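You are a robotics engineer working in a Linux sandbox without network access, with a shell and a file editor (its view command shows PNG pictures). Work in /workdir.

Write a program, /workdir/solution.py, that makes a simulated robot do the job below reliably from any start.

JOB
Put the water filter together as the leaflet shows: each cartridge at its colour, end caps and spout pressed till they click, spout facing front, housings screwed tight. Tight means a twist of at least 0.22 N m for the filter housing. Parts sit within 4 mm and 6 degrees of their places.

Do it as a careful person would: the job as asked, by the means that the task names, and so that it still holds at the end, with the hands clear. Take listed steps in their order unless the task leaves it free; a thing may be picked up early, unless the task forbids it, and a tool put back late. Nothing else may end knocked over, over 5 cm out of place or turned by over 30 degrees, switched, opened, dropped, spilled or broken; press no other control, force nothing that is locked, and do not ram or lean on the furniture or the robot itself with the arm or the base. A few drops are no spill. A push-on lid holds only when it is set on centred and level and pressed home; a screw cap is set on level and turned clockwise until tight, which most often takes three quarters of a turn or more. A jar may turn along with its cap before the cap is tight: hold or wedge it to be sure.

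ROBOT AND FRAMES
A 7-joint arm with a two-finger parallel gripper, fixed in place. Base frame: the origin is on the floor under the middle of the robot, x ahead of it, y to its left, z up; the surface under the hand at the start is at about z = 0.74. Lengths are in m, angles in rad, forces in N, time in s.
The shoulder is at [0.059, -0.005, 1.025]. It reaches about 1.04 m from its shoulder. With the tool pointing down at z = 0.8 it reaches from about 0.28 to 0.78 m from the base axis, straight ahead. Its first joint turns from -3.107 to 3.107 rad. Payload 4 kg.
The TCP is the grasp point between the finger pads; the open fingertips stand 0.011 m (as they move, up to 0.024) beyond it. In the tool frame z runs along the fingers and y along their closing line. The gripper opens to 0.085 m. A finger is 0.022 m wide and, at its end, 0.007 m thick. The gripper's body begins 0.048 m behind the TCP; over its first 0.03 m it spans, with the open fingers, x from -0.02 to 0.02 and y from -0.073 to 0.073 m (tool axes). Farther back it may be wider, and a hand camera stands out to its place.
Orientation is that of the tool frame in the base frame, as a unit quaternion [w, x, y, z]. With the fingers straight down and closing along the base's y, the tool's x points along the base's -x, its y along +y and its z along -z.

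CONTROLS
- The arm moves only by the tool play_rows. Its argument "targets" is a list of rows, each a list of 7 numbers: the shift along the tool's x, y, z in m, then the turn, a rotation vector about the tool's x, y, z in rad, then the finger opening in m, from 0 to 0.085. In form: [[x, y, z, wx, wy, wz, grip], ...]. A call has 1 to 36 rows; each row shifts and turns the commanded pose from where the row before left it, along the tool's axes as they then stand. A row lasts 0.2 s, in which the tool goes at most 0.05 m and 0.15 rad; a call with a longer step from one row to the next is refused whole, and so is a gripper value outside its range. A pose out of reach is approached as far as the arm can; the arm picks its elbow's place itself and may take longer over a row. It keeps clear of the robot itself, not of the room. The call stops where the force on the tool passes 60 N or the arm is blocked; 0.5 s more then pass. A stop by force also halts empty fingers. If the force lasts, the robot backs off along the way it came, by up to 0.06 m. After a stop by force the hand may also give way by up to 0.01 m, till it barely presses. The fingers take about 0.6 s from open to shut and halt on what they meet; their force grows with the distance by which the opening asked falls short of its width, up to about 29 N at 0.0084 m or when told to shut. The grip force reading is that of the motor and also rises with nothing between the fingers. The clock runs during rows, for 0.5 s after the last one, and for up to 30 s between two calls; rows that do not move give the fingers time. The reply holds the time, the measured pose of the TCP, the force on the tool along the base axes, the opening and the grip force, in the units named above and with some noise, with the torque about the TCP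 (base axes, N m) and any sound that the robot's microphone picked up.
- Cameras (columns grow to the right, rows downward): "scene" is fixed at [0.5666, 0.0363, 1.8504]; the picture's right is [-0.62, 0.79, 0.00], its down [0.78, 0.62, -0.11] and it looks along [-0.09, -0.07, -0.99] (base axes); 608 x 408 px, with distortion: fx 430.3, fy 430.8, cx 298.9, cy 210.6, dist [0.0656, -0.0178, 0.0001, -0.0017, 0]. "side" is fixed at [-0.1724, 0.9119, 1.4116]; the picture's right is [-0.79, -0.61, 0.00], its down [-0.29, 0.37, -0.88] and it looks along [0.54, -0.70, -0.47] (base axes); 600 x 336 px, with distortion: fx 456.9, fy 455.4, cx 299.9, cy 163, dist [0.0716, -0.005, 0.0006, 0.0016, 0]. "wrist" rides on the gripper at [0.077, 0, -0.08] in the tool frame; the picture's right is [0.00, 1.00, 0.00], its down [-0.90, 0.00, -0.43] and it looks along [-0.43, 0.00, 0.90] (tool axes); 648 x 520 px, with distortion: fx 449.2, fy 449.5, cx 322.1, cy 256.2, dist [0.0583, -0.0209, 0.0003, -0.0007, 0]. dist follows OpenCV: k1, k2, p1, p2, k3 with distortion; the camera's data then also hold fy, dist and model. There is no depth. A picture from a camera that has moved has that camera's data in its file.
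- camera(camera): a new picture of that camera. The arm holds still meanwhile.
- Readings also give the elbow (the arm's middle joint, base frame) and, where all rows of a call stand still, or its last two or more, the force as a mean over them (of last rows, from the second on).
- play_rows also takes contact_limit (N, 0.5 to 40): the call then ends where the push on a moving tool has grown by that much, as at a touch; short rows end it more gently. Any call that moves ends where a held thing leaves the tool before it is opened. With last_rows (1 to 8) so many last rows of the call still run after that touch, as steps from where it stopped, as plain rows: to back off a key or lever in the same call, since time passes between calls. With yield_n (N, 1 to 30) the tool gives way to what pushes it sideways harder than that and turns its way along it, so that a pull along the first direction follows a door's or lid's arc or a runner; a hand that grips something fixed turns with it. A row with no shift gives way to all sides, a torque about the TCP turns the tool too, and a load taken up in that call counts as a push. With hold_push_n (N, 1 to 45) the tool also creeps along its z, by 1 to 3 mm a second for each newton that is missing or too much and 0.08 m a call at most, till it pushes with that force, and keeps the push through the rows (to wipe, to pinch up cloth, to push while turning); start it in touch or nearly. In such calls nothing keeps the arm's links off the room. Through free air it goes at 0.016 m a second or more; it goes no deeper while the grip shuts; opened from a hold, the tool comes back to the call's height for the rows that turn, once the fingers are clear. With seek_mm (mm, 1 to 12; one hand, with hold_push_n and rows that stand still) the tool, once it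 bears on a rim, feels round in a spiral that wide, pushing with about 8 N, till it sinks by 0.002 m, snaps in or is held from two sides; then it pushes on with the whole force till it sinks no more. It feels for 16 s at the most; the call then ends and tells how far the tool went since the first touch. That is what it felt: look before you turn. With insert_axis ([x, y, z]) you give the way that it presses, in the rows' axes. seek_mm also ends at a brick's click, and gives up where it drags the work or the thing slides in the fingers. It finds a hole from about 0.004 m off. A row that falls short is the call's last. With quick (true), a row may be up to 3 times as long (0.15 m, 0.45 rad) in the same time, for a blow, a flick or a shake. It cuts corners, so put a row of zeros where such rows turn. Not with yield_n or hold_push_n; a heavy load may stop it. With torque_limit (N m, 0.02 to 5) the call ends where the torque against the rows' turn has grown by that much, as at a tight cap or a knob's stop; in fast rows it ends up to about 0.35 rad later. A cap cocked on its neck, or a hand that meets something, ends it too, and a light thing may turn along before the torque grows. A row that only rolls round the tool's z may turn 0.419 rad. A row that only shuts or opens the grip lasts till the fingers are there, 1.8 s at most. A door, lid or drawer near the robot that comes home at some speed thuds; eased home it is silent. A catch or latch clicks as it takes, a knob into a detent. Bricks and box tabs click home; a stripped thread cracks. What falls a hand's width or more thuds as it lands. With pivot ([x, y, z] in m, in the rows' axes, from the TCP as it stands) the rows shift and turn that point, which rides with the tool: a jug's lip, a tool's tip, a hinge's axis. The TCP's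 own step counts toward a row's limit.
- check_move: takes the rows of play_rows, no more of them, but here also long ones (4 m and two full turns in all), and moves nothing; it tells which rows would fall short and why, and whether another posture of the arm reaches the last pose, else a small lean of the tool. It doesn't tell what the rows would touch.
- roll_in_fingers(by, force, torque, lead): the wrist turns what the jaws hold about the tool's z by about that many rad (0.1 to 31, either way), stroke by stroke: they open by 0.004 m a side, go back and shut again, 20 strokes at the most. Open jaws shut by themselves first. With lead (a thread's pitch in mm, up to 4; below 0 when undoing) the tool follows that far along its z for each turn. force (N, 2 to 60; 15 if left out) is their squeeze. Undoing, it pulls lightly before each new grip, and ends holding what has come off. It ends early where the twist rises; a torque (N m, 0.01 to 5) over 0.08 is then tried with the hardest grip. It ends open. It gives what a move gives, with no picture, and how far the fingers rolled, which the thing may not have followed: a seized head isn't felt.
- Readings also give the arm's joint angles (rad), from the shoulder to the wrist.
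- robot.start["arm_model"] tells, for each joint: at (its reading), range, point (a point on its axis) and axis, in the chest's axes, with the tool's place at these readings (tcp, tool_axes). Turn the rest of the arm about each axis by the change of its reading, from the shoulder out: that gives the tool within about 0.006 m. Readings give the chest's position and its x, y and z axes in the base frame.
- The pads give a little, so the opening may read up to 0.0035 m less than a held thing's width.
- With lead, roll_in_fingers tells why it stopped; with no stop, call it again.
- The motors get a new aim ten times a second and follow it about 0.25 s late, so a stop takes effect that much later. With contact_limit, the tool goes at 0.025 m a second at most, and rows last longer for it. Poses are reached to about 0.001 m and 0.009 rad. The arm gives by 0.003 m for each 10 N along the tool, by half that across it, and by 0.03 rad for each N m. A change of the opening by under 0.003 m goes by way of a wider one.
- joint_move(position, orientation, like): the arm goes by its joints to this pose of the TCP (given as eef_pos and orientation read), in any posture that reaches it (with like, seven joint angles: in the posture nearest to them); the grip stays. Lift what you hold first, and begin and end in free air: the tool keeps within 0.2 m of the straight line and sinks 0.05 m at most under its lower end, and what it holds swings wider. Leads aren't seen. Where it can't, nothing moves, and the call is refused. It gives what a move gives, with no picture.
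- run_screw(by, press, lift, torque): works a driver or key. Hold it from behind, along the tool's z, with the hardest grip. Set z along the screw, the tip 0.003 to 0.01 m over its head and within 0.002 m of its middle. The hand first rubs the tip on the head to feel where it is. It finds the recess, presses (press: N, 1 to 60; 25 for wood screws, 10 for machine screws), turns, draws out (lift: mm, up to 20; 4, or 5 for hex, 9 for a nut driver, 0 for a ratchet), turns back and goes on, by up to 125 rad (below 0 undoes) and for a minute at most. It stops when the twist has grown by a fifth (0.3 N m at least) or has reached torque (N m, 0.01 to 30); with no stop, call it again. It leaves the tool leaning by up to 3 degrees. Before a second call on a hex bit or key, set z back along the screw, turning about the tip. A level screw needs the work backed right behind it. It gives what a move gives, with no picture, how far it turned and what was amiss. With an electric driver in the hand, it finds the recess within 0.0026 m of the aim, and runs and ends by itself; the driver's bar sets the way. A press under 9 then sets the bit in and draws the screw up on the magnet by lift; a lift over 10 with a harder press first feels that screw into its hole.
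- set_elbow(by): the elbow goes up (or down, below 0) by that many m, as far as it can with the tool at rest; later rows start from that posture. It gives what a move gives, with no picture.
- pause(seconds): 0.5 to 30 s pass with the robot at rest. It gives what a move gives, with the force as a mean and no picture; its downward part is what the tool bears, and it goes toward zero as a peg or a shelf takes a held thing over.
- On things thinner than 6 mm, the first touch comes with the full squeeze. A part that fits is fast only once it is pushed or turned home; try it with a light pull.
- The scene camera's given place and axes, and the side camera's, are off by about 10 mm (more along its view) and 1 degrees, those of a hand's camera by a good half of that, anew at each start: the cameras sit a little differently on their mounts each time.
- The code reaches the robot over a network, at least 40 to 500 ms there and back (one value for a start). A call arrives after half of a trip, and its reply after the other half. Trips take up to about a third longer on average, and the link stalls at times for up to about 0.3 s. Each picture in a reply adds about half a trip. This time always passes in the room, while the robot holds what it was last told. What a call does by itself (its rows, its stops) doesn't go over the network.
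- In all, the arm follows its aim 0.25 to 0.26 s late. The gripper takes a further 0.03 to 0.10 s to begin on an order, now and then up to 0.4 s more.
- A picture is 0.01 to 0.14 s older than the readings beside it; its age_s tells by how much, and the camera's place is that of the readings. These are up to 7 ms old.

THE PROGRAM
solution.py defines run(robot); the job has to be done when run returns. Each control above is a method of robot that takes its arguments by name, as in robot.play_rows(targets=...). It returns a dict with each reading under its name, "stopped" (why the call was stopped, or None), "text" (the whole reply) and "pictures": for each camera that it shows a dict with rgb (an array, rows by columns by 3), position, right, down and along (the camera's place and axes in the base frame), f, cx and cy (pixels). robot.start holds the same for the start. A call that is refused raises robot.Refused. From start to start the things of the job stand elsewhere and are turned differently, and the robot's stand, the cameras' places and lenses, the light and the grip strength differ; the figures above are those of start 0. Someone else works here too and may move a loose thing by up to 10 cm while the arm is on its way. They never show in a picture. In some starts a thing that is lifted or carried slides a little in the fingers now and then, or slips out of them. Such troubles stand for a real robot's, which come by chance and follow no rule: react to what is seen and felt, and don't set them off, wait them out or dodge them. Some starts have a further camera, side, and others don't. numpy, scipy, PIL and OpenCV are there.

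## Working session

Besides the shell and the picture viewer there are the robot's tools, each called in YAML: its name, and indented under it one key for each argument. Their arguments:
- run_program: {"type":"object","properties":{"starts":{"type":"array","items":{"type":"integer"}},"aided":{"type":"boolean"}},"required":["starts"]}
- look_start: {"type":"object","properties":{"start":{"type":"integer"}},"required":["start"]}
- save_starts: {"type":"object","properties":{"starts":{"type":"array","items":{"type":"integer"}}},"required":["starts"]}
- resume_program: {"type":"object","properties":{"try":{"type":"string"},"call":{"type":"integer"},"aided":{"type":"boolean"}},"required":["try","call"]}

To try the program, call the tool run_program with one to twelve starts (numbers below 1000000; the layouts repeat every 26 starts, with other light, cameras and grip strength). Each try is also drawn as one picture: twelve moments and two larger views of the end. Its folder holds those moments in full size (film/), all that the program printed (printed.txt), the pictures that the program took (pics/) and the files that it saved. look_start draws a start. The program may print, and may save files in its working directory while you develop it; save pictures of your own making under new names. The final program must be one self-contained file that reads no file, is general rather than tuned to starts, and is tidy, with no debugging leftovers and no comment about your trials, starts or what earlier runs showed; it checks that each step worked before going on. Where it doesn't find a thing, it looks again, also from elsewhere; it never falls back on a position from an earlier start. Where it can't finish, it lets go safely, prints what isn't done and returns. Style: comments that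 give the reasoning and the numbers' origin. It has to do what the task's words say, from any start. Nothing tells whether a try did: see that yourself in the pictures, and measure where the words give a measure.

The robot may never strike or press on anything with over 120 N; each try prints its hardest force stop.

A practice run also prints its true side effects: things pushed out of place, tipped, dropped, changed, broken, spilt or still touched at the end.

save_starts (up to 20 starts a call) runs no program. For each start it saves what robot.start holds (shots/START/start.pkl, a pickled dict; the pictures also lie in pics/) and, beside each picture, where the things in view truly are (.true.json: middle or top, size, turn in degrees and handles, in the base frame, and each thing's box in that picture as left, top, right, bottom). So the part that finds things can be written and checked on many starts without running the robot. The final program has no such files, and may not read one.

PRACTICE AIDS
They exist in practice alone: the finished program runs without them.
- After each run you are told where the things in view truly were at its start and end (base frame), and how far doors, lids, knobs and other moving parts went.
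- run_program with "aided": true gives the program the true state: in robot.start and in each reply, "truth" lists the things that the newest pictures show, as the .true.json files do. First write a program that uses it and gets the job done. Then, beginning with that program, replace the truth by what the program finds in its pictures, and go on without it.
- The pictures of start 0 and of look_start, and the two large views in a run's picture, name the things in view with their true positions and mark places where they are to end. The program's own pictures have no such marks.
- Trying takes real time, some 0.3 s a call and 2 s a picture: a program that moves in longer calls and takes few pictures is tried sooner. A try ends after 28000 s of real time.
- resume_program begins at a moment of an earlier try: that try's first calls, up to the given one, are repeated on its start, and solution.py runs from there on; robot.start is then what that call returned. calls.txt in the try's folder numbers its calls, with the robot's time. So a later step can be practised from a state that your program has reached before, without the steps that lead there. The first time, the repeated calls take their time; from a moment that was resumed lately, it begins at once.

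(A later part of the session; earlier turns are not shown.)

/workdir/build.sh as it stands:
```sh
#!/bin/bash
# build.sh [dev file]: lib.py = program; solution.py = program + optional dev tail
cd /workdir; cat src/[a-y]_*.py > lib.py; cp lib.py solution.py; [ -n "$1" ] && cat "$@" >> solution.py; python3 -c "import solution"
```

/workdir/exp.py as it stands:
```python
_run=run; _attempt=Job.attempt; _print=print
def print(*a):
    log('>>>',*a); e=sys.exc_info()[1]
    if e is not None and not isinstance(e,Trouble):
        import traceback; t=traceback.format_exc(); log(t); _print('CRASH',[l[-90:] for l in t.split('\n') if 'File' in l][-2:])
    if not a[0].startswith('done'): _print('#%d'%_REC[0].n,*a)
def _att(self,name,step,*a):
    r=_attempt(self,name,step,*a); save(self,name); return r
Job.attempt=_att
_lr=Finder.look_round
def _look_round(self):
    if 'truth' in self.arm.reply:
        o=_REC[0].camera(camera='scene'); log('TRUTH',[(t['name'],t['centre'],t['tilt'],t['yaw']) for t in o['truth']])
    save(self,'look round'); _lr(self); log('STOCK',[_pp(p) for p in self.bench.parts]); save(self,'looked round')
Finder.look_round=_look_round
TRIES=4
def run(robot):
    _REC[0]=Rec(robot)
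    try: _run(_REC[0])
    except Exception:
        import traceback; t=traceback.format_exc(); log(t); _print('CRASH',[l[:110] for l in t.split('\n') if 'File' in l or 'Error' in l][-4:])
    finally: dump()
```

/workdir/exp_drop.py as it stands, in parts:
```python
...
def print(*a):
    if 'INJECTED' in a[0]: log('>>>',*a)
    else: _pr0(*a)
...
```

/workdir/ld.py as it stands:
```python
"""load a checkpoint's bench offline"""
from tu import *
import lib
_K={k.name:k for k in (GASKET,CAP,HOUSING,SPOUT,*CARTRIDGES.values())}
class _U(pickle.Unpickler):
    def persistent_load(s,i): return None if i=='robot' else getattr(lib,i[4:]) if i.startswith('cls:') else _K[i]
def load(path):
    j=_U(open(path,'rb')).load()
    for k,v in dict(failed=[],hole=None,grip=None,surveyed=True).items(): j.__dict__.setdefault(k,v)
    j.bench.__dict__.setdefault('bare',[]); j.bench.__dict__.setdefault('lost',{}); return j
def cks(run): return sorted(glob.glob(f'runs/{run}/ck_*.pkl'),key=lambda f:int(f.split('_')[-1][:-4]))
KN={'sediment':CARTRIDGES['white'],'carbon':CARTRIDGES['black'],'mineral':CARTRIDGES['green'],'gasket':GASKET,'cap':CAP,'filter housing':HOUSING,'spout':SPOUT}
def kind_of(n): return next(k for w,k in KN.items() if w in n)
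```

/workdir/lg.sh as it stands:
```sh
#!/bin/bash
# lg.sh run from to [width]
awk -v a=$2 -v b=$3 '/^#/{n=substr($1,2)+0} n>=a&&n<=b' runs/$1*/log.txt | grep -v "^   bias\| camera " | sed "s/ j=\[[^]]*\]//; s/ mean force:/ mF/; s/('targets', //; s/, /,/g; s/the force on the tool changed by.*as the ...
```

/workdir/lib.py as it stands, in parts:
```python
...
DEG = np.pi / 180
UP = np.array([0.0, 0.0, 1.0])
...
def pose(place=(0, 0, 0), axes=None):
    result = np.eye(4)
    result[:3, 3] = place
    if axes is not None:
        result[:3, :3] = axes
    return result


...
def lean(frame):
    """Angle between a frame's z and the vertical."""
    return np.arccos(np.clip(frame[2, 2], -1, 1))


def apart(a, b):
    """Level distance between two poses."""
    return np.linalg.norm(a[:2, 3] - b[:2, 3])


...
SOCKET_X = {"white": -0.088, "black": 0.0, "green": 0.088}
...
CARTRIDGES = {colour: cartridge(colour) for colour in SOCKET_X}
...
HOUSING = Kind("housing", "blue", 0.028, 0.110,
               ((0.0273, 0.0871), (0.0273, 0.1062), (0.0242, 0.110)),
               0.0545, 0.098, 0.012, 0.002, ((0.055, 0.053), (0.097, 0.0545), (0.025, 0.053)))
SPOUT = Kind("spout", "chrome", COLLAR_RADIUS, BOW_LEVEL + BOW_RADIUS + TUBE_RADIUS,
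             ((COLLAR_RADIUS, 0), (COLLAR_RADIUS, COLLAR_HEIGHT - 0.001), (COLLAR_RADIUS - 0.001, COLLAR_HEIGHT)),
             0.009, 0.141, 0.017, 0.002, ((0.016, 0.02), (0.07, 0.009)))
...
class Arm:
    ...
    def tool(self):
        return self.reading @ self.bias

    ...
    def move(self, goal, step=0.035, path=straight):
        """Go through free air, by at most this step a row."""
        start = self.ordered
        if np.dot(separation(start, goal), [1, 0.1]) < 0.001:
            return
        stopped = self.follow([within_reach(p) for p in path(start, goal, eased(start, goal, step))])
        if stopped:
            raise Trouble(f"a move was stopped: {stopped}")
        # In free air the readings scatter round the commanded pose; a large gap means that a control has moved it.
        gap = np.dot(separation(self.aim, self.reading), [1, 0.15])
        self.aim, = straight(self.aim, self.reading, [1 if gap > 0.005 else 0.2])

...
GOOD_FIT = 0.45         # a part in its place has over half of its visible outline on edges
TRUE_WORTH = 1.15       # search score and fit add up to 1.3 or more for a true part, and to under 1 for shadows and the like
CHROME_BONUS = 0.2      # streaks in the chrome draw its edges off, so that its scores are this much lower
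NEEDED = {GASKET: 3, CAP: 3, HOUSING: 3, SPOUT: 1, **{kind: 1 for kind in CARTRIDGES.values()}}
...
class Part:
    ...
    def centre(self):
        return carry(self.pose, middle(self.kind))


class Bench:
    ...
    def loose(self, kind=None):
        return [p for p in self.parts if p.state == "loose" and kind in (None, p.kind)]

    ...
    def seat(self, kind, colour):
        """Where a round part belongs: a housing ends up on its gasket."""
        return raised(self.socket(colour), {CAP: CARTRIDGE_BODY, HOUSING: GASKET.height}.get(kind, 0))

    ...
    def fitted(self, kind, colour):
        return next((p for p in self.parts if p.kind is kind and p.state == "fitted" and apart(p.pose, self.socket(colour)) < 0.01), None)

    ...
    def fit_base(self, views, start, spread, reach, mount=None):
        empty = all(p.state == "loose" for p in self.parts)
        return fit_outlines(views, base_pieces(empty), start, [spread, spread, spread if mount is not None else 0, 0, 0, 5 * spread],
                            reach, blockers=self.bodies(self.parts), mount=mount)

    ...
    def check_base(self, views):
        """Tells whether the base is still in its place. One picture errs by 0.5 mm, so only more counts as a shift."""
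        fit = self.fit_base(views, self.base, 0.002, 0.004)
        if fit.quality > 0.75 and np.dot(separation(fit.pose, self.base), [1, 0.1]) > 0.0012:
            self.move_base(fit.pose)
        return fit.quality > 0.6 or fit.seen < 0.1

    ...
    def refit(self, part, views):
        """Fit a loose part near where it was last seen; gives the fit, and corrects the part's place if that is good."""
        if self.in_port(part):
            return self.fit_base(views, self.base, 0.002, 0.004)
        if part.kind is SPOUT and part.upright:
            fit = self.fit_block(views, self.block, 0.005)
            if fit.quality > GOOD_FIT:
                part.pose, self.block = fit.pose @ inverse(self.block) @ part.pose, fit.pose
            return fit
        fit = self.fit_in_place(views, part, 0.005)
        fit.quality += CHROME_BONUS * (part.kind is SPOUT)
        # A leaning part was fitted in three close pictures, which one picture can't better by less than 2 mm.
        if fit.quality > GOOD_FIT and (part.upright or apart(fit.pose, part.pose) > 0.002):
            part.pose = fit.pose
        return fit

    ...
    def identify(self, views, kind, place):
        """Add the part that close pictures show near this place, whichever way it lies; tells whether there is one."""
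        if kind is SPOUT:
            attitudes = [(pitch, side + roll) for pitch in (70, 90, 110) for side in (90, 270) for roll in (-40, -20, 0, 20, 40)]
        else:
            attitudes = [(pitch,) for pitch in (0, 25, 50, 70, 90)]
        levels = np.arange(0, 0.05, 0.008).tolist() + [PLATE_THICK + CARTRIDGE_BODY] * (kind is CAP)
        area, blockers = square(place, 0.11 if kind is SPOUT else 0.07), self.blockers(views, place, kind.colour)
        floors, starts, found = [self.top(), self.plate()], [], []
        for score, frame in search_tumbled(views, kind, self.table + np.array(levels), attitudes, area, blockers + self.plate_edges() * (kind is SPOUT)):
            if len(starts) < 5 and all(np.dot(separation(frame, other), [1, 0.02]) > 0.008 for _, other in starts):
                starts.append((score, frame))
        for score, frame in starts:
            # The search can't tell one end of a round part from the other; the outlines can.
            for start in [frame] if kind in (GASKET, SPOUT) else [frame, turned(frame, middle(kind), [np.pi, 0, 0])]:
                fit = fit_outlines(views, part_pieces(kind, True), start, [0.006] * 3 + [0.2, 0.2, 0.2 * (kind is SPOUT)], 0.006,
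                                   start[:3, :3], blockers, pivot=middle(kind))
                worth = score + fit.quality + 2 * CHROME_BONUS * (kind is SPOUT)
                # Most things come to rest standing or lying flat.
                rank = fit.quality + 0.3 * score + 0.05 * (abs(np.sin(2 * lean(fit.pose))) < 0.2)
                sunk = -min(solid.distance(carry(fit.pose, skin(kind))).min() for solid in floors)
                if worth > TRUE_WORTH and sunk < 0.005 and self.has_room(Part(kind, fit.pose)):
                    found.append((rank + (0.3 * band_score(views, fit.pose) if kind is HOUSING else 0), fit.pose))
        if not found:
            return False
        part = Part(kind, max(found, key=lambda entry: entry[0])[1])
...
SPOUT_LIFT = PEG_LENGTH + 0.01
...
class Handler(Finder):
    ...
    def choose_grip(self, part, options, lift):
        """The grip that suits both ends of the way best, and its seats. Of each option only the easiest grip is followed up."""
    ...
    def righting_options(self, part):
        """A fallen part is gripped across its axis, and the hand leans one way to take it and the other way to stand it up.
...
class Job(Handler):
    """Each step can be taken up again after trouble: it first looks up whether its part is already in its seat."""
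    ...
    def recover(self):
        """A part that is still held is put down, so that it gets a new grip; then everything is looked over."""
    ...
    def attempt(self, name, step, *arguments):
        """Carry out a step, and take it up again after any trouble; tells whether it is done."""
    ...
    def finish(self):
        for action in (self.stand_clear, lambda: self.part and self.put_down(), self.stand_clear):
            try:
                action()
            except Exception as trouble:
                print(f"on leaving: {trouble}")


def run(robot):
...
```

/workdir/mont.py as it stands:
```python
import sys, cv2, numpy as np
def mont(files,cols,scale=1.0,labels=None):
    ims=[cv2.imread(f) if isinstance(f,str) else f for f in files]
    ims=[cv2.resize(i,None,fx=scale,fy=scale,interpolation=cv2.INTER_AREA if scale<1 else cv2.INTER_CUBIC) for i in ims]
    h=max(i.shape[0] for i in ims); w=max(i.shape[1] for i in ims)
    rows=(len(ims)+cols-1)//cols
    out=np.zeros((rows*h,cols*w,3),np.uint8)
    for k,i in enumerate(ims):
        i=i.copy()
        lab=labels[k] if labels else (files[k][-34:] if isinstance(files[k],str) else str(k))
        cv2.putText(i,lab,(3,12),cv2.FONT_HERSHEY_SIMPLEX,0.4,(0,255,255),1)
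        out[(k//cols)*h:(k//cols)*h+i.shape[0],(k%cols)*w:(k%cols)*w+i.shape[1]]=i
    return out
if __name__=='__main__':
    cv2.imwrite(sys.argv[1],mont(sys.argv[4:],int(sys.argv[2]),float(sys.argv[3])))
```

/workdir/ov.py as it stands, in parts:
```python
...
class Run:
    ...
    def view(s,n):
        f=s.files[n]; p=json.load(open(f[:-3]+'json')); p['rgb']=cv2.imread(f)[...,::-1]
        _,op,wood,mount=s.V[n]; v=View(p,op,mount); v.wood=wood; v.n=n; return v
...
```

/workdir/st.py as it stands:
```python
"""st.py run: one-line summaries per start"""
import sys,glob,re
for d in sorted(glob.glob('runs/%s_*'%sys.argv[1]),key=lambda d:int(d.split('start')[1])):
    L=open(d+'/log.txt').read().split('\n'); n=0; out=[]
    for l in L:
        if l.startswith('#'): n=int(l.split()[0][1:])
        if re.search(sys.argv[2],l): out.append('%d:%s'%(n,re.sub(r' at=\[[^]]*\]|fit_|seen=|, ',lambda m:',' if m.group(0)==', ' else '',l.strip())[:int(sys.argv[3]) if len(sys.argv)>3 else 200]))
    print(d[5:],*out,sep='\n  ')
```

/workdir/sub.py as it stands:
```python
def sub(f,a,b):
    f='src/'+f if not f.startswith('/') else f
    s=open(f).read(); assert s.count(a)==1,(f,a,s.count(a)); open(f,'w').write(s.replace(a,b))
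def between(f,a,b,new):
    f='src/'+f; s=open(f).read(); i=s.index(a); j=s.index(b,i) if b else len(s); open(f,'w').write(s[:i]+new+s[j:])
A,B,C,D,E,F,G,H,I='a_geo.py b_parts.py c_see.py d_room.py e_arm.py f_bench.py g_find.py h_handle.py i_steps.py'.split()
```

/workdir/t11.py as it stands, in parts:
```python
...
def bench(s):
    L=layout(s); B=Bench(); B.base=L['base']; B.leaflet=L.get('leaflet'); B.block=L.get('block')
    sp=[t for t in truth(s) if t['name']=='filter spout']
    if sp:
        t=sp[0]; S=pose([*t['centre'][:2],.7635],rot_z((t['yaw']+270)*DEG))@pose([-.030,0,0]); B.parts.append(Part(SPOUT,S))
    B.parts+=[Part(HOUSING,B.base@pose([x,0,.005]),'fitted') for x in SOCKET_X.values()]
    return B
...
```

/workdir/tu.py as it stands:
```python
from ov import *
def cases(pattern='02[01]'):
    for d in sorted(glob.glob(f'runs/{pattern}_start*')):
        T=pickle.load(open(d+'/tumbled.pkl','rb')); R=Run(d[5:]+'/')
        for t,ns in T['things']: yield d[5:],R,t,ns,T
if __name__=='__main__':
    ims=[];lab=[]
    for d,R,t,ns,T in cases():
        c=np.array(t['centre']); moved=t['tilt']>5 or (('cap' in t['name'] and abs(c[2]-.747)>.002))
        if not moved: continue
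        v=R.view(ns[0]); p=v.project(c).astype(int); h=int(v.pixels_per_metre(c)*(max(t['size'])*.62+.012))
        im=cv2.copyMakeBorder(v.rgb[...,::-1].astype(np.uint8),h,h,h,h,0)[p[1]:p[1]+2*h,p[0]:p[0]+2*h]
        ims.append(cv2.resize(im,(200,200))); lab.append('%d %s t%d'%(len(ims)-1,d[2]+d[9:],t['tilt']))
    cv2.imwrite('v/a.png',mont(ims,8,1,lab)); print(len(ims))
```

View /workdir/v/a.png

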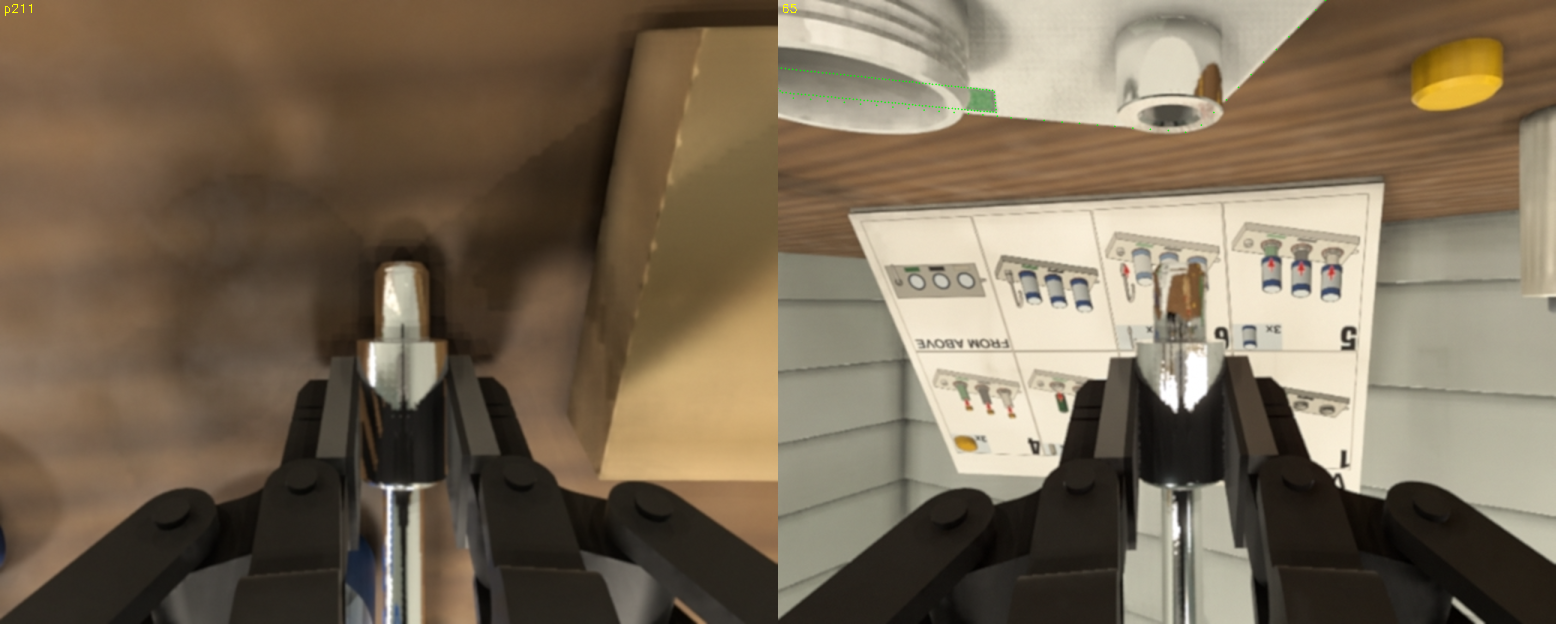

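```bash
cd /workdir && python3 - <<'EOF'
from sub import *
sub(F,'''for roll in (-40, -20, 0, 20, 40)]
''','''for roll in (-40, -20, 0, 20, 40)]
            attitudes += [(65, roll) for roll in (-25, 0, 25)]      # propped on its peg and its nozzle
''')
sub(F,'''        fit.quality += CHROME_BONUS * (part.kind is SPOUT)
        # A leaning part was fitted in three close pictures, which one picture can't better by less than 2 mm.
        if fit.quality > GOOD_FIT and (part.upright or apart(fit.pose, part.pose) > 0.002):
''','''        fit.quality += CHROME_BONUS * (part.kind is SPOUT)
        # A leaning part was fitted in three close pictures, which one picture can't better by less than 3 mm.
        if fit.quality > GOOD_FIT and (part.upright or apart(fit.pose, part.pose) > 0.003):
''')
sub(F,'''CHROME_BONUS = 0.2      # streaks in the chrome draw its edges off, so that its scores are this much lower''',
'''CHROME_BONUS = 0.33     # the rims of chrome mirror the table, so that its scores are this much lower''')
sub(F,'worth = score + fit.quality + 2 * CHROME_BONUS * (kind is SPOUT)','worth = score + fit.quality + CHROME_BONUS * (kind is SPOUT)')
sub(F,'''        fit = self.fit_base(views, self.base, 0.002, 0.004)
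        if fit.quality > 0.75 and''','''        if all(view.camera[2, 2] > -0.5 for view in views):
            return True         # at so flat an angle the necks hide its edges
        fit = self.fit_base(views, self.base, 0.002, 0.004)
        if fit.quality > 0.75 and''')
EOF
grep -n "CHROME_BONUS" src/*.py; cat tp.py; python3 - <<'EOF'
import subprocess; subprocess.run('./build.sh')
from ld import *
j=load('runs/024_start9/ck_81.pkl'); b=j.bench; sp=b.loose(SPOUT)[0]
print(sp.pose.round(3), [ (p.centre.round(3)) for p in b.loose(HOUSING)])
for rm in (0,1):
    if rm:
        for h,c in zip(b.loose(HOUSING),SOCKET_X): h.pose=b.seat(HOUSING,c); h.state='fitted'
    O=j.righting_options(sp); print(len(O),sum(len(o[1]) for o in O))
    try: g,s=j.choose_grip(sp,O,SPOUT_LIFT); print(g.tool.round(3),g.width,len(s),lean(s[0][1])/DEG)
    except Trouble as t: print(t)
EOF
```

```text
src/f_bench.py:7:CHROME_BONUS = 0.33     # the rims of chrome mirror the table, so that its scores are this much lower
src/f_bench.py:275:        fit.quality += CHROME_BONUS * (part.kind is SPOUT)
src/f_bench.py:326:                worth = score + fit.quality + CHROME_BONUS * (kind is SPOUT)
"""offline: righting planner on the tumbled scenes"""
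from ld import *
import time
from multiprocessing import Pool
from ld import _K
def seats_for(b,kind):
    c='black' if kind not in CARTRIDGES.values() else kind.colour
    if kind is SPOUT: return None,SPOUT_LIFT
    if kind is GASKET: return [s for d in np.arange(.006,.013,.002) for s in any_way_round(raised(b.socket(c),d),50*d)],.028
    if kind is CAP: return any_way_round(b.seat(CAP,c)),.02
    if kind is HOUSING: return any_way_round(raised(b.socket(c),THREAD_START)),.095
    return any_way_round(b.socket(c)),.03
def right(job,part):
    b=job.bench; out=[]; seats,lift=seats_for(b,part.kind)
    for k in range(5):
        t0=time.process_time()
        if part.kind is SPOUT: seats=[(0,b.port())]+job.spout_rests(part)
        up=part.upright
        try: grip,goals=job.choose_grip(part,job.upright_options(part,seats) if up else job.righting_options(part),lift)
        except Trouble as e: out.append('FAIL(%.0fs)'%(time.process_time()-t0)); return False,out
        if up: out.append('up(%.1fs)'%(time.process_time()-t0)); return True,out
        tool=part.pose@grip.tool
        cost,frame=job.best_release(part,goals,grip,.03)
        t2=frame@grip.tool
        out.append('L%d/t%d>L%d/t%d w%d(%.0fs)'%(lean(part.pose)/DEG,np.arccos(-tool[2,2])/DEG,lean(frame)/DEG,np.arccos(-t2[2,2])/DEG,grip.width*1000,time.process_time()-t0))
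        if part.kind is GASKET: frame=pose(np.r_[frame[:2,3],b.table])
        part.pose=frame
    return False,out
def scene(d):
    job=load(cks(d)[-1]); b=job.bench; F=pickle.load(open(f'runs/{d}/found.pkl','rb')); b.bare=F[-1]; out=[d]
    b.parts=[Part(_K[n],p,s) for n,p,s in F[:-1]]
    for part in list(b.parts):
        if not part.upright:
            keep=part.pose; ok,o=right(job,part); part.pose=keep
            out.append('  %s %s r=%.2f %s'%(part.kind.name[:7],np.round(part.centre,3),np.linalg.norm((part.centre-SHOULDER)[:2]),' '.join(o)))
    return '\n'.join(out)
if __name__=='__main__':
    cv2.setNumThreads(1)
    print('\n'.join(Pool(2).map(scene,[d[5:] for d in sorted(glob.glob('runs/02[01]_start*'))],1)))
[[-0.543  0.053 -0.838  0.685]
 [-0.829  0.122  0.545 -0.411]
 [ 0.131  0.991 -0.022  0.746]
 [ 0.     0.     0.     1.   ]] [array([ 0.64 , -0.458,  0.795]), array([ 0.519, -0.333,  0.795]), array([ 0.631, -0.33 ,  0.795])]
42 4
the hand can't get at the spout
42 4
[[ 0.011  0.991 -0.131  0.003]
 [ 0.086 -0.131 -0.988  0.021]
 [-0.996  0.    -0.087  0.014]
 [ 0.     0.     0.     1.   ]] 0.02 72 89.99999999999999
```

```bash
cd /workdir && cat > exp_cc.py <<'EOF'
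DROP_P=dict(gasket=1,cartridge=1,cap=1,housing=1,spout=1)
def _run(robot):
    job=Job(robot)
    if job.attempt('set out',job.set_out):
        def go(name,step,*a):
            if not job.attempt(name,step,*a):
                _print('GAVE UP',name)
                with suppress(Exception): job.recover()
        for c in SOCKET_X: go('cartridge '+c,job.fit_cartridge,c)
        for c in SOCKET_X:
            if job.bench.fitted(CARTRIDGES[c],c): go('cap '+c,job.fit_cap,c)
    job.finish()
EOF
sed -i 's/^TRIES=4/TRIES=3/' exp.py; ./build.sh dev.py exp.py exp_drop.py exp_cc.py
```

```text
(no output)
```

run_program:
  starts: [0,2,4,6,7]
  aided: true

```text
start 0: the program ran to its end; ended at 1083 s after 556 calls; force stops 0; side effects: none; picture: runs/025_start0/film.png
truly, at the start (base frame, m): water filter base middle [0.431, 0.007, 0.763], turned -8.0 degrees; housing gasket middle [0.427, 0.345, 0.758], turned -70.0 degrees; sediment cartridge middle [0.681, 0.256, 0.786], turned -94.0 degrees; housing gasket middle [0.456, 0.265, 0.758], turned -70.0 degrees; carbon cartridge middle [0.667, 0.319, 0.786], turned -47.0 degrees; housing gasket middle [0.484, 0.185, 0.758], turned -70.0 degrees; mineral cartridge middle [0.692, 0.114, 0.786], turned -93.0 degrees; cartridge end cap middle [0.579, 0.313, 0.747], turned -100.0 degrees; filter housing middle [0.416, -0.346, 0.795], turned 97.0 degrees; cartridge end cap middle [0.676, 0.192, 0.747], turned -75.0 degrees; filter housing middle [0.536, -0.393, 0.795], turned -69.0 degrees; cartridge end cap middle [0.606, 0.195, 0.747], turned -101.0 degrees; filter housing middle [0.657, -0.373, 0.795], turned -99.0 degrees; filter spout middle [0.65, -0.515, 0.831], turned -83.0 degrees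; spout block middle [0.665, -0.514, 0.752], turned -83.0 degrees
truly, at the end (base frame, m): water filter base middle [0.431, 0.007, 0.763], turned -8.0 degrees; housing gasket middle [0.427, 0.345, 0.758], turned -70.0 degrees; sediment cartridge middle [0.332, 0.019, 0.814], turned 44.0 degrees; housing gasket middle [0.456, 0.265, 0.758], turned -70.0 degrees; carbon cartridge middle [0.419, 0.009, 0.814], turned -62.0 degrees; housing gasket middle [0.484, 0.185, 0.758], turned -70.0 degrees; mineral cartridge middle [0.506, -0.004, 0.814], turned -110.0 degrees; cartridge end cap middle [0.419, 0.009, 0.86], turned 30.0 degrees; filter housing middle [0.416, -0.346, 0.795], turned 97.0 degrees; cartridge end cap middle [0.506, -0.004, 0.86], turned -98.0 degrees; filter housing middle [0.536, -0.393, 0.795], turned -69.0 degrees; cartridge end cap middle [0.332, 0.019, 0.86], turned -59.0 degrees; filter housing middle [0.657, -0.373, 0.795], turned -99.0 degrees; filter spout middle [0.65, -0.515, 0.831], turned -83.0 degrees; gasket rest middle [0.456, 0.265, 0.748], turned -70.0 degrees; water filter leaflet middle [0.887, -0.188, 0.873], turned -88.0 degrees

start 2: the program ran to its end; ended at 1146 s after 693 calls; force stops 0; side effects: none; picture: runs/025_start2/film.png
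truly, at the start (base frame, m): water filter base middle [0.555, 0.03, 0.763], turned 9.0 degrees; housing gasket middle [0.479, 0.445, 0.758], turned -82.0 degrees; sediment cartridge middle [0.761, 0.315, 0.786], turned -108.0 degrees; housing gasket middle [0.491, 0.361, 0.758], turned -82.0 degrees; carbon cartridge middle [0.698, 0.424, 0.786], turned -104.0 degrees; housing gasket middle [0.504, 0.277, 0.758], turned -82.0 degrees; mineral cartridge middle [0.677, 0.246, 0.786], turned -127.0 degrees; cartridge end cap middle [0.597, 0.392, 0.747], turned -169.0 degrees; filter housing middle [0.556, -0.169, 0.795], turned -24.0 degrees; cartridge end cap middle [0.67, 0.319, 0.747], turned -99.0 degrees; filter housing middle [0.508, -0.319, 0.795], turned -140.0 degrees; cartridge end cap middle [0.595, 0.31, 0.747], turned -112.0 degrees; filter housing middle [0.651, -0.138, 0.795], turned -71.0 degrees; filter spout middle [0.71, -0.412, 0.831], turned -112.0 degrees; gasket rest middle [0.491, 0.361, 0.748], turned -82.0 degrees
truly, at the end (base frame, m): water filter base middle [0.555, 0.03, 0.763], turned 9.0 degrees; housing gasket middle [0.479, 0.445, 0.758], turned -82.0 degrees; sediment cartridge middle [0.456, 0.014, 0.814], turned -36.0 degrees; housing gasket middle [0.491, 0.361, 0.758], turned -82.0 degrees; carbon cartridge middle [0.543, 0.028, 0.814], turned -91.0 degrees; housing gasket middle [0.504, 0.277, 0.758], turned -82.0 degrees; mineral cartridge middle [0.63, 0.042, 0.814], turned -130.0 degrees; cartridge end cap middle [0.543, 0.028, 0.86], turned 165.0 degrees; filter housing middle [0.556, -0.169, 0.795], turned -24.0 degrees; cartridge end cap middle [0.63, 0.042, 0.86], turned -37.0 degrees; filter housing middle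 [0.508, -0.319, 0.795], turned -140.0 degrees; cartridge end cap middle [0.456, 0.014, 0.86], turned -148.0 degrees; filter housing middle [0.651, -0.138, 0.795], turned -71.0 degrees; filter spout middle [0.71, -0.412, 0.831], turned -112.0 degrees; water filter leaflet middle [0.918, -0.003, 0.873], turned -86.0 degrees; gasket rest middle [0.491, 0.361, 0.748], turned -82.0 degrees
#442 cap white: the end cap did not go in

start 4: the program ran to its end; ended at 2033 s after 1075 calls; force stops 0; side effects: none; picture: runs/025_start4/film.png
truly, at the start (base frame, m): water filter base middle [0.599, 0.015, 0.763], turned -137.0 degrees; housing gasket middle [0.403, 0.445, 0.758], turned -71.0 degrees; sediment cartridge middle [0.699, 0.292, 0.786], turned -109.0 degrees; housing gasket middle [0.43, 0.365, 0.758], turned -71.0 degrees; carbon cartridge middle [0.771, 0.43, 0.786], turned -122.0 degrees; housing gasket middle [0.457, 0.284, 0.758], turned -71.0 degrees; mineral cartridge middle [0.691, 0.225, 0.786], turned -81.0 degrees; cartridge end cap middle [0.677, 0.451, 0.747], turned -128.0 degrees; filter housing middle [0.474, -0.244, 0.795], turned -93.0 degrees; cartridge end cap middle [0.552, 0.318, 0.747], turned -93.0 degrees; filter housing middle [0.504, -0.364, 0.795], turned -73.0 degrees; cartridge end cap middle [0.63, 0.214, 0.747], turned -106.0 degrees; filter housing middle [0.655, -0.298, 0.795], turned -66.0 degrees; filter spout middle [0.62, -0.391, 0.831], turned -97.0 degrees; gasket rest middle [0.43, 0.365, 0.748], turned -71.0 degrees
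truly, at the end (base frame, m): water filter base middle [0.599, 0.015, 0.763], turned -137.0 degrees; housing gasket middle [0.403, 0.445, 0.758], turned -71.0 degrees; sediment cartridge middle [0.67, 0.026, 0.786], turned -130.0 degrees; housing gasket middle [0.43, 0.365, 0.758], turned -71.0 degrees; carbon cartridge middle [0.607, 0.023, 0.814], turned -136.0 degrees; housing gasket middle [0.457, 0.284, 0.758], turned -71.0 degrees; mineral cartridge middle [0.543, -0.038, 0.814], turned 164.0 degrees; cartridge end cap middle [0.677, 0.451, 0.747], turned -128.0 degrees; filter housing middle [0.474, -0.244, 0.795], turned -93.0 degrees; cartridge end cap middle [0.607, 0.023, 0.86], turned -115.0 degrees; filter housing middle [0.504, -0.364, 0.795], turned -73.0 degrees; cartridge end cap middle [0.543, -0.038, 0.86], turned -111.0 degrees; filter housing middle [0.655, -0.298, 0.795], turned -66.0 degrees; filter spout middle [0.62, -0.391, 0.831], turned -97.0 degrees; water filter leaflet middle [0.9, 0.111, 0.873], turned -94.0 degrees; spout block middle [0.634, -0.393, 0.752], turned -97.0 degrees
#155 cartridge white: no white cartridge was found
#262 cartridge white: no white cartridge was found
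GAVE UP cartridge white

start 6: the program ran to its end; ended at 927 s after 546 calls; force stops 0; side effects: none; picture: runs/025_start6/film.png
truly, at the start (base frame, m): water filter base middle [0.59, -0.017, 0.763], turned 135.0 degrees; housing gasket middle [0.474, 0.395, 0.758], turned -96.0 degrees; sediment cartridge middle [0.679, 0.285, 0.786], turned -70.0 degrees; housing gasket middle [0.465, 0.31, 0.758], turned -96.0 degrees; carbon cartridge middle [0.785, 0.253, 0.786], turned -111.0 degrees; housing gasket middle [0.455, 0.226, 0.758], turned -96.0 degrees; mineral cartridge middle [0.723, 0.192, 0.786], turned -83.0 degrees; cartridge end cap middle [0.712, 0.364, 0.747], turned -107.0 degrees; filter housing middle [0.495, -0.287, 0.795], turned -88.0 degrees; cartridge end cap middle [0.592, 0.262, 0.747], turned -75.0 degrees; filter housing middle [0.467, -0.408, 0.795], turned -88.0 degrees; cartridge end cap middle [0.561, 0.187, 0.747], turned 173.0 degrees; filter housing middle [0.579, -0.336, 0.795], turned -152.0 degrees; filter spout middle [0.598, -0.464, 0.831], turned -73.0 degrees; gasket rest middle [0.465, 0.31, 0.748], turned -96.0 degrees
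truly, at the end (base frame, m): water filter base middle [0.59, -0.017, 0.763], turned 135.0 degrees; housing gasket middle [0.474, 0.395, 0.758], turned -96.0 degrees; sediment cartridge middle [0.66, -0.088, 0.814], turned 23.0 degrees; housing gasket middle [0.465, 0.31, 0.758], turned -96.0 degrees; carbon cartridge middle [0.599, -0.025, 0.814], turned -24.0 degrees; housing gasket middle [0.455, 0.226, 0.758], turned -96.0 degrees; mineral cartridge middle [0.537, 0.037, 0.814], turned -98.0 degrees; cartridge end cap middle [0.537, 0.037, 0.86], turned -118.0 degrees; filter housing middle [0.495, -0.287, 0.795], turned -88.0 degrees; cartridge end cap middle [0.599, -0.025, 0.86], turned -113.0 degrees; filter housing middle [0.467, -0.408, 0.795], turned -88.0 degrees; cartridge end cap middle [0.66, -0.088, 0.86], turned 88.0 degrees; filter housing middle [0.579, -0.336, 0.795], turned -152.0 degrees; filter spout middle [0.598, -0.464, 0.831], turned -73.0 degrees; gasket rest middle [0.465, 0.31, 0.748], turned -96.0 degrees; water filter leaflet middle [0.876, -0.127, 0.873], turned -89.0 degrees
#461 cap green: the end cap is not where it was

start 7: the program ran to its end; ended at 863 s after 550 calls; force stops 0; side effects: none; picture: runs/025_start7/film.png
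truly, at the start (base frame, m): water filter base middle [0.453, -0.099, 0.763], turned -15.0 degrees; housing gasket middle [0.486, 0.296, 0.758], turned -117.0 degrees; sediment cartridge middle [0.666, 0.209, 0.786], turned -94.0 degrees; housing gasket middle [0.447, 0.22, 0.758], turned -117.0 degrees; carbon cartridge middle [0.707, 0.365, 0.786], turned -113.0 degrees; housing gasket middle [0.408, 0.145, 0.758], turned -117.0 degrees; mineral cartridge middle [0.668, 0.077, 0.786], turned 58.0 degrees; cartridge end cap middle [0.499, 0.412, 0.747], turned -86.0 degrees; filter housing middle [0.433, -0.299, 0.795], turned 145.0 degrees; cartridge end cap middle [0.65, 0.267, 0.747], turned 32.0 degrees; filter housing middle [0.549, -0.406, 0.795], turned -75.0 degrees; cartridge end cap middle [0.572, 0.142, 0.747], turned -122.0 degrees; filter housing middle [0.6, -0.291, 0.795], turned -8.0 degrees; filter spout middle [0.709, -0.451, 0.831], turned -108.0 degrees; gasket rest middle [0.447, 0.22, 0.748], turned -117.0 degrees
truly, at the end (base frame, m): water filter base middle [0.453, -0.099, 0.763], turned -15.0 degrees; housing gasket middle [0.486, 0.296, 0.758], turned -117.0 degrees; sediment cartridge middle [0.357, -0.074, 0.814], turned -74.0 degrees; housing gasket middle [0.447, 0.22, 0.758], turned -117.0 degrees; carbon cartridge middle [0.441, -0.095, 0.814], turned -71.0 degrees; housing gasket middle [0.408, 0.145, 0.758], turned -117.0 degrees; mineral cartridge middle [0.526, -0.119, 0.814], turned 47.0 degrees; cartridge end cap middle [0.526, -0.119, 0.86], turned -130.0 degrees; filter housing middle [0.433, -0.299, 0.795], turned 145.0 degrees; cartridge end cap middle [0.441, -0.095, 0.86], turned -11.0 degrees; filter housing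 middle [0.549, -0.406, 0.795], turned -75.0 degrees; cartridge end cap middle [0.357, -0.074, 0.86], turned -55.0 degrees; filter housing middle [0.6, -0.291, 0.795], turned -8.0 degrees; filter spout middle [0.709, -0.451, 0.831], turned -108.0 degrees; water filter leaflet middle [0.847, 0.073, 0.873], turned -87.0 degrees; gasket rest middle [0.447, 0.22, 0.748], turned -117.0 degrees
#404 cap black: the end cap is not where it was
```

```bash
cd /workdir; python3 st.py 025 '>>>|identify' 150 | grep -v ">>> done" | sed 's/a move was stopped: //; s/ near \[[^]]*\]//; s/ ([0-9.]*s)//' | cut -c1-130 | awk '/^025/{printf "\n%s\n",$0;next}{printf "%s |",$0}' | sed 's/  */ /g; s/identify //g; s/cartridge/cart/g'
```

```text
025_start0
 40:>>> cart white: INJECTED drop | 61:white cart: white cart loose [711.4,318.7,758.5] L90 | 92:white cart: white cart loose [531.3,-219.4,758.2] L90 | 122:white cart: white cart loose [659.0,-218.6,782.7] L0 | 163:>>> cart black: INJECTED drop | 184:black cart: black cart loose [691.4,249.2,758.2] L90 | 213:black cart: black cart loose [448.6,555.3,757.9] L90 | 244:black cart: black cart loose [449.3,557.4,782.9] L0 | 284:>>> cart green: INJECTED drop | 309:green cart: green cart loose [628.3,122.0,757.9] L90 | 339:green cart: green cart loose [449.4,557.9,782.5] L0 | 379:>>> cap white: INJECTED drop | 404:end cap: end cap loose [524.6,115.1,747.5] L0 | 444:>>> cap black: INJECTED drop | 465:end cap: end cap loose [469.1,46.0,775.9] L0 | 506:>>> cap green: INJECTED drop | 529:end cap: end cap loose [676.0,189.9,747.6] L0 |
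025_start2
 39:>>> cart white: INJECTED drop | 60:white cart: white cart loose [822.3,320.8,757.7] L90 | 93:white cart: white cart loose [381.1,-457.3,757.9] L90 | 125:white cart: white cart loose [450.8,-557.1,782.4] L0 | 164:>>> cart black: INJECTED drop | 186:black cart: black cart loose [688.4,444.1,757.8] L91 | 218:black cart: black cart loose [382.3,-459.9,757.6] L90 | 247:black cart: black cart loose [312.4,-360.8,782.1] L0 | 288:>>> cart green: INJECTED drop | 309:green cart: green cart fitted [630.1,42.0,810.7] L0 | 324:>>> cap white: INJECTED drop | 345:end cap: end cap loose [549.0,139.2,747.3] L0 | 442:>>> cap white: the end cap did not go in | 464:end cap: end cap loose [380.2,-458.9,747.1] L0 | 518:>>> cap black: INJECTED drop | 539:end cap: end cap loose [606.4,286.1,747.4] L0 | 577:>>> cap green: INJECTED drop | 602:end cap: end cap loose [623.5,220.5,746.4] L177 | 632:end cap: end cap loose [345.2,338.7,753.1] L90 | 666:end cap: end cap loose [676.1,286.1,747.3] L0 |
025_start4
 40:>>> cart white: INJECTED drop | 65:white cart: False | 74:white cart: False | 83:white cart: False | 92:white cart: False | 136:white cart: False | 145:white cart: False | 155:white cart: False | 155:>>> cart white: no white cart was found | 176:white cart: False | 185:white cart: False | 194:white cart: False | 203:white cart: False | 240:white cart: False | 253:white cart: False | 262:white cart: False | 262:>>> cart white: no white cart was found | 285:white cart: False | 294:white cart: False | 303:white cart: False | 312:white cart: False | 351:white cart: False | 361:white cart: False | 370:white cart: False | 385:>>> cart black: INJECTED drop | 406:white cart: False | 415:white cart: False | 424:white cart: False | 433:white cart: False | 442:black cart: black cart loose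 [731.7,480.6,757.9] L91 | 479:white cart: False | 488:white cart: False | 497:white cart: False | 528:black cart: black cart loose [510.0,164.4,757.5] L91 | 557:black cart: black cart loose [311.8,-359.1,782.5] L0 | 596:>>> cart green: INJECTED drop | 619:white cart: False | 628:white cart: False | 637:white cart: False | 646:white cart: False | 655:green cart: green cart loose [505.5,113.6,757.5] L90 | 692:white cart: False | 701:white cart: False | 710:white cart: False | 740:green cart: green cart loose [313.1,-361.0,782.4] L0 | 778:>>> cap black: INJECTED drop | 799:end cap: end cap loose [554.4,317.8,747.1] L0 | 808:white cart: False | 817:white cart: False | 826:white cart: False | 835:white cart: False | 873:white cart: False | 884:white cart: False | 893:white cart: False | 931:>>> cap green: INJECTED drop | 954:end cap: end cap loose [629.5,214.6,747.1] L0 | 963:white cart: False | 972:white cart: False | 981:white cart: False | 990:white cart: False | 1030:white cart: False | 1039:white cart: False | 1048:white cart: False |
025_start6
 39:>>> cart white: INJECTED drop | 60:white cart: white cart loose [748.7,47.7,758.0] L89 | 91:white cart: white cart loose [640.6,156.1,782.5] L0 | 130:>>> cart black: INJECTED drop | 153:black cart: black cart loose [832.1,202.0,757.3] L90 | 182:black cart: black cart loose [450.4,557.7,757.5] L89 | 213:black cart: black cart loose [451.6,556.9,782.2] L0 | 278:>>> cap white: INJECTED drop | 303:end cap: end cap loose [643.1,10.8,774.9] L0 | 342:>>> cap black: INJECTED drop | 365:end cap: end cap loose [609.6,26.0,774.3] L178 | 397:end cap: end cap loose [660.9,220.4,752.3] L90 | 431:end cap: end cap loose [661.4,219.2,747.5] L0 | 461:>>> cap green: the end cap is not where it was | 484:end cap: end cap loose [680.0,292.1,747.3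] L0 | 498:>>> cap green: INJECTED drop | 519:end cap: end cap loose [678.6,291.0,747.2] L0 |
025_start7
 38:>>> cart white: INJECTED drop | 62:white cart: white cart loose [658.3,23.0,758.4] L90 | 94:white cart: white cart loose [311.6,356.8,758.3] L90 | 125:white cart: white cart loose [449.3,556.2,782.5] L0 | 164:>>> cart black: INJECTED drop | 188:black cart: black cart loose [761.9,379.2,758.0] L90 | 217:black cart: black cart loose [449.3,556.0,757.9] L90 | 248:black cart: black cart loose [448.1,557.2,782.5] L0 | 287:>>> cart green: INJECTED drop | 308:green cart: green cart loose [645.9,28.7,782.9] L0 | 347:>>> cap white: INJECTED drop | 370:end cap: end cap loose [646.7,2.1,747.7] L0 | 404:>>> cap black: the end cap is not where it was | 426:end cap: end cap loose [545.3,441.8,747.4] L0 | 440:>>> cap black: INJECTED drop | 463:end cap: end cap loose [657.0,258.7,747.6] L0 | 502:>>> cap green: INJECTED drop | 523:end cap: end cap loose [664.3,275.4,747.5] L0 |
```

```bash
cd /workdir && ./lg.sh 025_start2 345 400 200 | grep -v "^STOCK\|^TRUTH" | grep -v "hold_still<look" | sed 's/ F=\[[^]]*\] M=\[[^]]*\]//' | cut -c1-190 | head -70
```

```text
   identify end cap near [549.5,139.0,746.5]: end cap loose [549.0,139.2,747.3] L0 (2.3s)
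=== checkpoint looked round call 345
   choose_grip end cap loose [549.0,139.2,747.3] L0 grip=[0.0,0.0,25.6] tilt=0 w=28 (0.2s)
#346 620.4  move<travel<take 8 p=[548.6,139.6,833.1] w=48.4/0  OFF [-0.6,0.9,0.3]
   fit 95 fit_in_place<refit yellow q=0.90 seen=1.00 at=[548.8,139.2,740.3] d=[-0.2,0.0,0.0] r=[0.0,0.0,0.0] 
#349 622.9  move<travel<take 3 p=[549.7,138.8,787.1] w=48.4/0  OFF [0.8,0.1,-0.7]
   fit 96 fit_in_place<refit yellow q=0.88 seen=1.00 at=[548.9,139.5,740.3] d=[0.1,0.3,0.0] r=[0.0,0.0,0.0] 
#352 626.2  feel<take<pick [8),('contact_limit',4)] p=[549.1,138.4,765.9] w=48.4/0  OFF [-0.0,-0.5,-0.4]
#353 627.3  hold_still<set_fingers<grasp 1 p=[549.2,138.4,766.0] w=33.3/0 mF [-0.03,0.08,0.1] OFF [0.1,-0.5,-0.3]
#354 628.3  hold_still<set_fingers<grasp 1 p=[549.1,138.4,766.0] w=26.1/29 mF [0.25,0.13,0.0] OFF [-0.0,-0.5,-0.3]
#357 631.0  move<pick<_pk 5 p=[548.7,138.0,785.6] w=26.1/29  OFF [-0.4,-0.9,-0.7]
#358 633.6  move<travel<line_up 8 p=[548.9,138.5,936.5] w=26.1/29  OFF [-0.1,-0.2,0.3]
#359 635.9  move<travel<line_up 8 p=[455.6,12.4,936.9] w=25.5/29  OFF [-0.8,-1.4,0.7]
#360 636.9  move<travel<line_up 2 p=[456.6,13.8,922.7] w=25.5/29  OFF [0.2,0.0,-0.0]
   check_hold end cap True held=[-0.3,0.1,22.4] L0.3 (0.5s)
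   fit 97 fit_base<check_base grey q=1.00 seen=0.31 at=[543.2,28.2,767.5] d=[0.1,0.1,0.0] r=[0.0,0.0,0.02] 
#363 641.6  feel<lower<press_home [12),('contact_limit',4)] p=[457.8,14.4,886.1] w=25.5/28  OFF [0.7,0.7,-0.7]
#364 643.4  feel<lower<press_home [6),('contact_limit',4)] p=[457.5,14.4,876.9] w=25.5/29 stopped in row 6: TOUCH OFF [0.4,0.7,-0.0]
#365 644.5  feel<press_till_click<<lambda> [5),('contact_limit',4)] p=[457.6,14.3,876.9] w=25.5/29 stopped in row 2: TOUCH OFF [0.5,0.6,-0.0]
#366 645.8  feel<press_till_click<<lambda> [5),('contact_limit',10)] p=[457.7,14.3,876.9] w=25.5/30 stopped in row 3: TOUCH OFF [0.6,0.6,-0.0]
#367 647.3  move<lower<press_home 4 p=[457.9,13.1,891.0] w=25.5/28  OFF [0.8,-0.6,0.2]
   check_hold end cap False held=[-0.3,0.1,22.4] L0.4 (0.3s)
#370 649.7  feel<lower<press_home [2),('contact_limit',4)] p=[456.2,13.7,886.7] w=25.5/28  OFF [0.2,0.6,-0.1]
#371 651.6  feel<lower<press_home [6),('contact_limit',4)] p=[456.2,13.9,876.8] w=25.5/29 stopped in row 6: TOUCH OFF [0.2,0.8,0.1]
#372 652.7  feel<press_till_click<<lambda> [5),('contact_limit',4)] p=[456.3,14.0,876.8] w=25.5/29 stopped in row 2: TOUCH OFF [0.3,0.9,0.1]
#373 654.1  feel<press_till_click<<lambda> [5),('contact_limit',10)] p=[456.5,14.0,876.8] w=25.5/29 stopped in row 4: TOUCH OFF [0.5,0.9,0.1]
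#374 655.5  move<lower<press_home 4 p=[455.8,13.5,889.8] w=25.5/28  OFF [-0.2,0.4,-0.9]
   check_hold end cap False held=[-0.3,0.1,22.4] L0.4 (0.4s)
#377 658.2  feel<lower<press_home [2),('contact_limit',4)] p=[457.9,12.4,885.1] w=25.5/29  OFF [0.2,-0.1,-1.5]
#378 660.0  feel<lower<press_home [6),('contact_limit',4)] p=[457.5,14.0,876.8] w=25.5/29 stopped in row 6: TOUCH OFF [-0.2,1.5,-0.1]
#379 661.2  feel<press_till_click<<lambda> [5),('contact_limit',4)] p=[457.1,13.7,876.8] w=25.5/29 stopped in row 2: TOUCH OFF [-0.6,1.2,-0.1]
#380 662.5  feel<press_till_click<<lambda> [5),('contact_limit',10)] p=[457.6,13.7,876.9] w=25.5/28 stopped in row 4: TOUCH OFF [-0.1,1.2,0.0]
#381 664.0  move<lower<press_home 4 p=[458.7,12.9,891.1] w=25.5/29  OFF [1.0,0.4,0.5]
   check_hold end cap False held=[-0.3,0.1,22.4] L0.4 (0.3s)
#384 666.4  feel<lower<press_home [2),('contact_limit',4)] p=[456.6,11.6,886.4] w=25.5/29  OFF [-0.5,0.1,-0.2]
#385 668.2  feel<lower<press_home [6),('contact_limit',4)] p=[457.2,12.6,876.9] w=25.5/29 stopped in row 6: TOUCH OFF [0.1,1.1,0.0]
#386 669.4  feel<press_till_click<<lambda> [5),('contact_limit',4)] p=[457.1,12.1,877.1] w=25.5/29 stopped in row 2: TOUCH OFF [0.0,0.6,0.2]
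#387 670.8  feel<press_till_click<<lambda> [5),('contact_limit',10)] p=[457.2,12.5,876.8] w=25.5/29 stopped in row 4: TOUCH OFF [0.1,1.0,-0.1]
#388 672.2  move<lower<press_home 4 p=[456.9,11.5,890.5] w=25.5/28  OFF [-0.2,0.0,-0.0]
   check_hold end cap False held=[-0.3,0.1,22.4] L0.4 (0.4s)
#391 674.7  feel<lower<press_home [2),('contact_limit',4)] p=[458.8,13.2,885.9] w=25.5/29  OFF [0.1,0.5,-0.7]
#392 676.1  feel<lower<press_home [6),('contact_limit',4)] p=[458.9,12.9,882.0] w=25.5/29 stopped in row 4: TOUCH OFF [0.2,0.2,0.1]
#393 677.3  move<lower<press_home 3 p=[458.5,13.9,890.1] w=25.5/29  OFF [-0.2,1.2,-0.4]
   check_hold end cap False held=[-0.3,0.1,22.4] L0.4 (0.4s)
#396 679.8  feel<lower<press_home [2),('contact_limit',4)] p=[454.6,12.6,886.7] w=25.5/29  OFF [-0.4,-0.2,0.3]
#397 681.7  feel<lower<press_home [6),('contact_limit',4)] p=[455.4,12.5,876.9] w=25.5/29 stopped in row 6: TOUCH OFF [0.4,-0.3,0.1]
#398 682.9  feel<lower<press_home [3),('contact_limit',4)] p=[455.3,12.7,876.9] w=25.5/29 stopped in row 3: TOUCH OFF [0.3,-0.1,0.1]
#399 684.1  feel<lower<press_home [3),('contact_limit',4)] p=[455.6,12.7,876.8] w=25.5/28 stopped in row 3: TOUCH OFF [0.6,-0.1,-0.0]
#400 685.2  feel<press_till_click<<lambda> [5),('contact_limit',4)] p=[455.6,12.7,876.8] w=25.5/29 stopped in row 2: TOUCH OFF [0.6,-0.1,-0.0]
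```

```bash
cd /workdir && python3 st.py 025_start4 'sightings white|identify white' 150 | head -12; grep "camera look" runs/025_start4/log.txt | awk '{printf "%s ",$1}' | cut -c1-300; echo; python3 ov.py 025_start4 p48 p52 p59 p62 p65 p92
```

```text
#5 #8 #11 #14 #17 #20 #24 #28 #31 #36 #48 #51 #54 #57 #62 #65 #68 #71 #74 #77 #80 #83 #86 #89 #92 #97 #100 #103 #108 #113 #116 #120 #123 #126 #131 #136 #139 #142 #145 #148 #151 #155 #161 #164 #167 #170 #173 #176 #179 #182 #185 #188 #191 #194 #197 #200 #203 #208 #211 #214 #217 #220 #223 #226 #230 #23
Traceback (most recent call last):
  File "/workdir/ov.py", line 22, in <module>
    if a[0]=='p': ims.append(cv2.resize(R.view(int(a[1:])).rgb[...,::-1].astype(np.uint8),None,fx=2,fy=2)); continue
                                        ~~~~~~^^^^^^^^^^^^
  File "/workdir/ov.py", line 11, in view
    f=s.files[n]; p=json.load(open(f[:-3]+'json')); p['rgb']=cv2.imread(f)[...,::-1]
      ~~~~~~~^^^
KeyError: 52
```

```bash
cd /workdir && grep -m3 "sightings white" runs/025_start4/log.txt; grep -m7 "identify white" runs/025_start4/log.txt; python3 ov.py 025_start4 p48 p51 p54 p86 p89 p92
```

```text
   sightings white cartridge [[650.8, 122.4, 757.5], [538.8, -105.6, 810.0], [498.8, -101.6, 757.5], [674.8, 82.4, 759.5]] (0.3s)
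   sightings white cartridge [[652.0, 122.0, 757.5], [500.0, -106.0, 757.5], [1068.0, -114.0, 757.5]] (3.4s)
   sightings white cartridge [[650.8, 122.4, 757.5], [538.8, -105.6, 810.0], [498.8, -101.6, 757.5], [674.8, 82.4, 759.5]] (0.3s)
   identify white cartridge near [650.8, 122.4, 757.5]: False (2.9s)
   identify white cartridge near [538.8, -105.6, 810.0]: False (2.1s)
   identify white cartridge near [498.8, -101.6, 757.5]: False (1.6s)
   identify white cartridge near [674.8, 82.4, 759.5]: False (2.7s)
   identify white cartridge near [652.0, 122.0, 757.5]: False (1.6s)
   identify white cartridge near [500.0, -106.0, 757.5]: False (1.6s)
   identify white cartridge near [1068.0, -114.0, 757.5]: False (2.5s)
```

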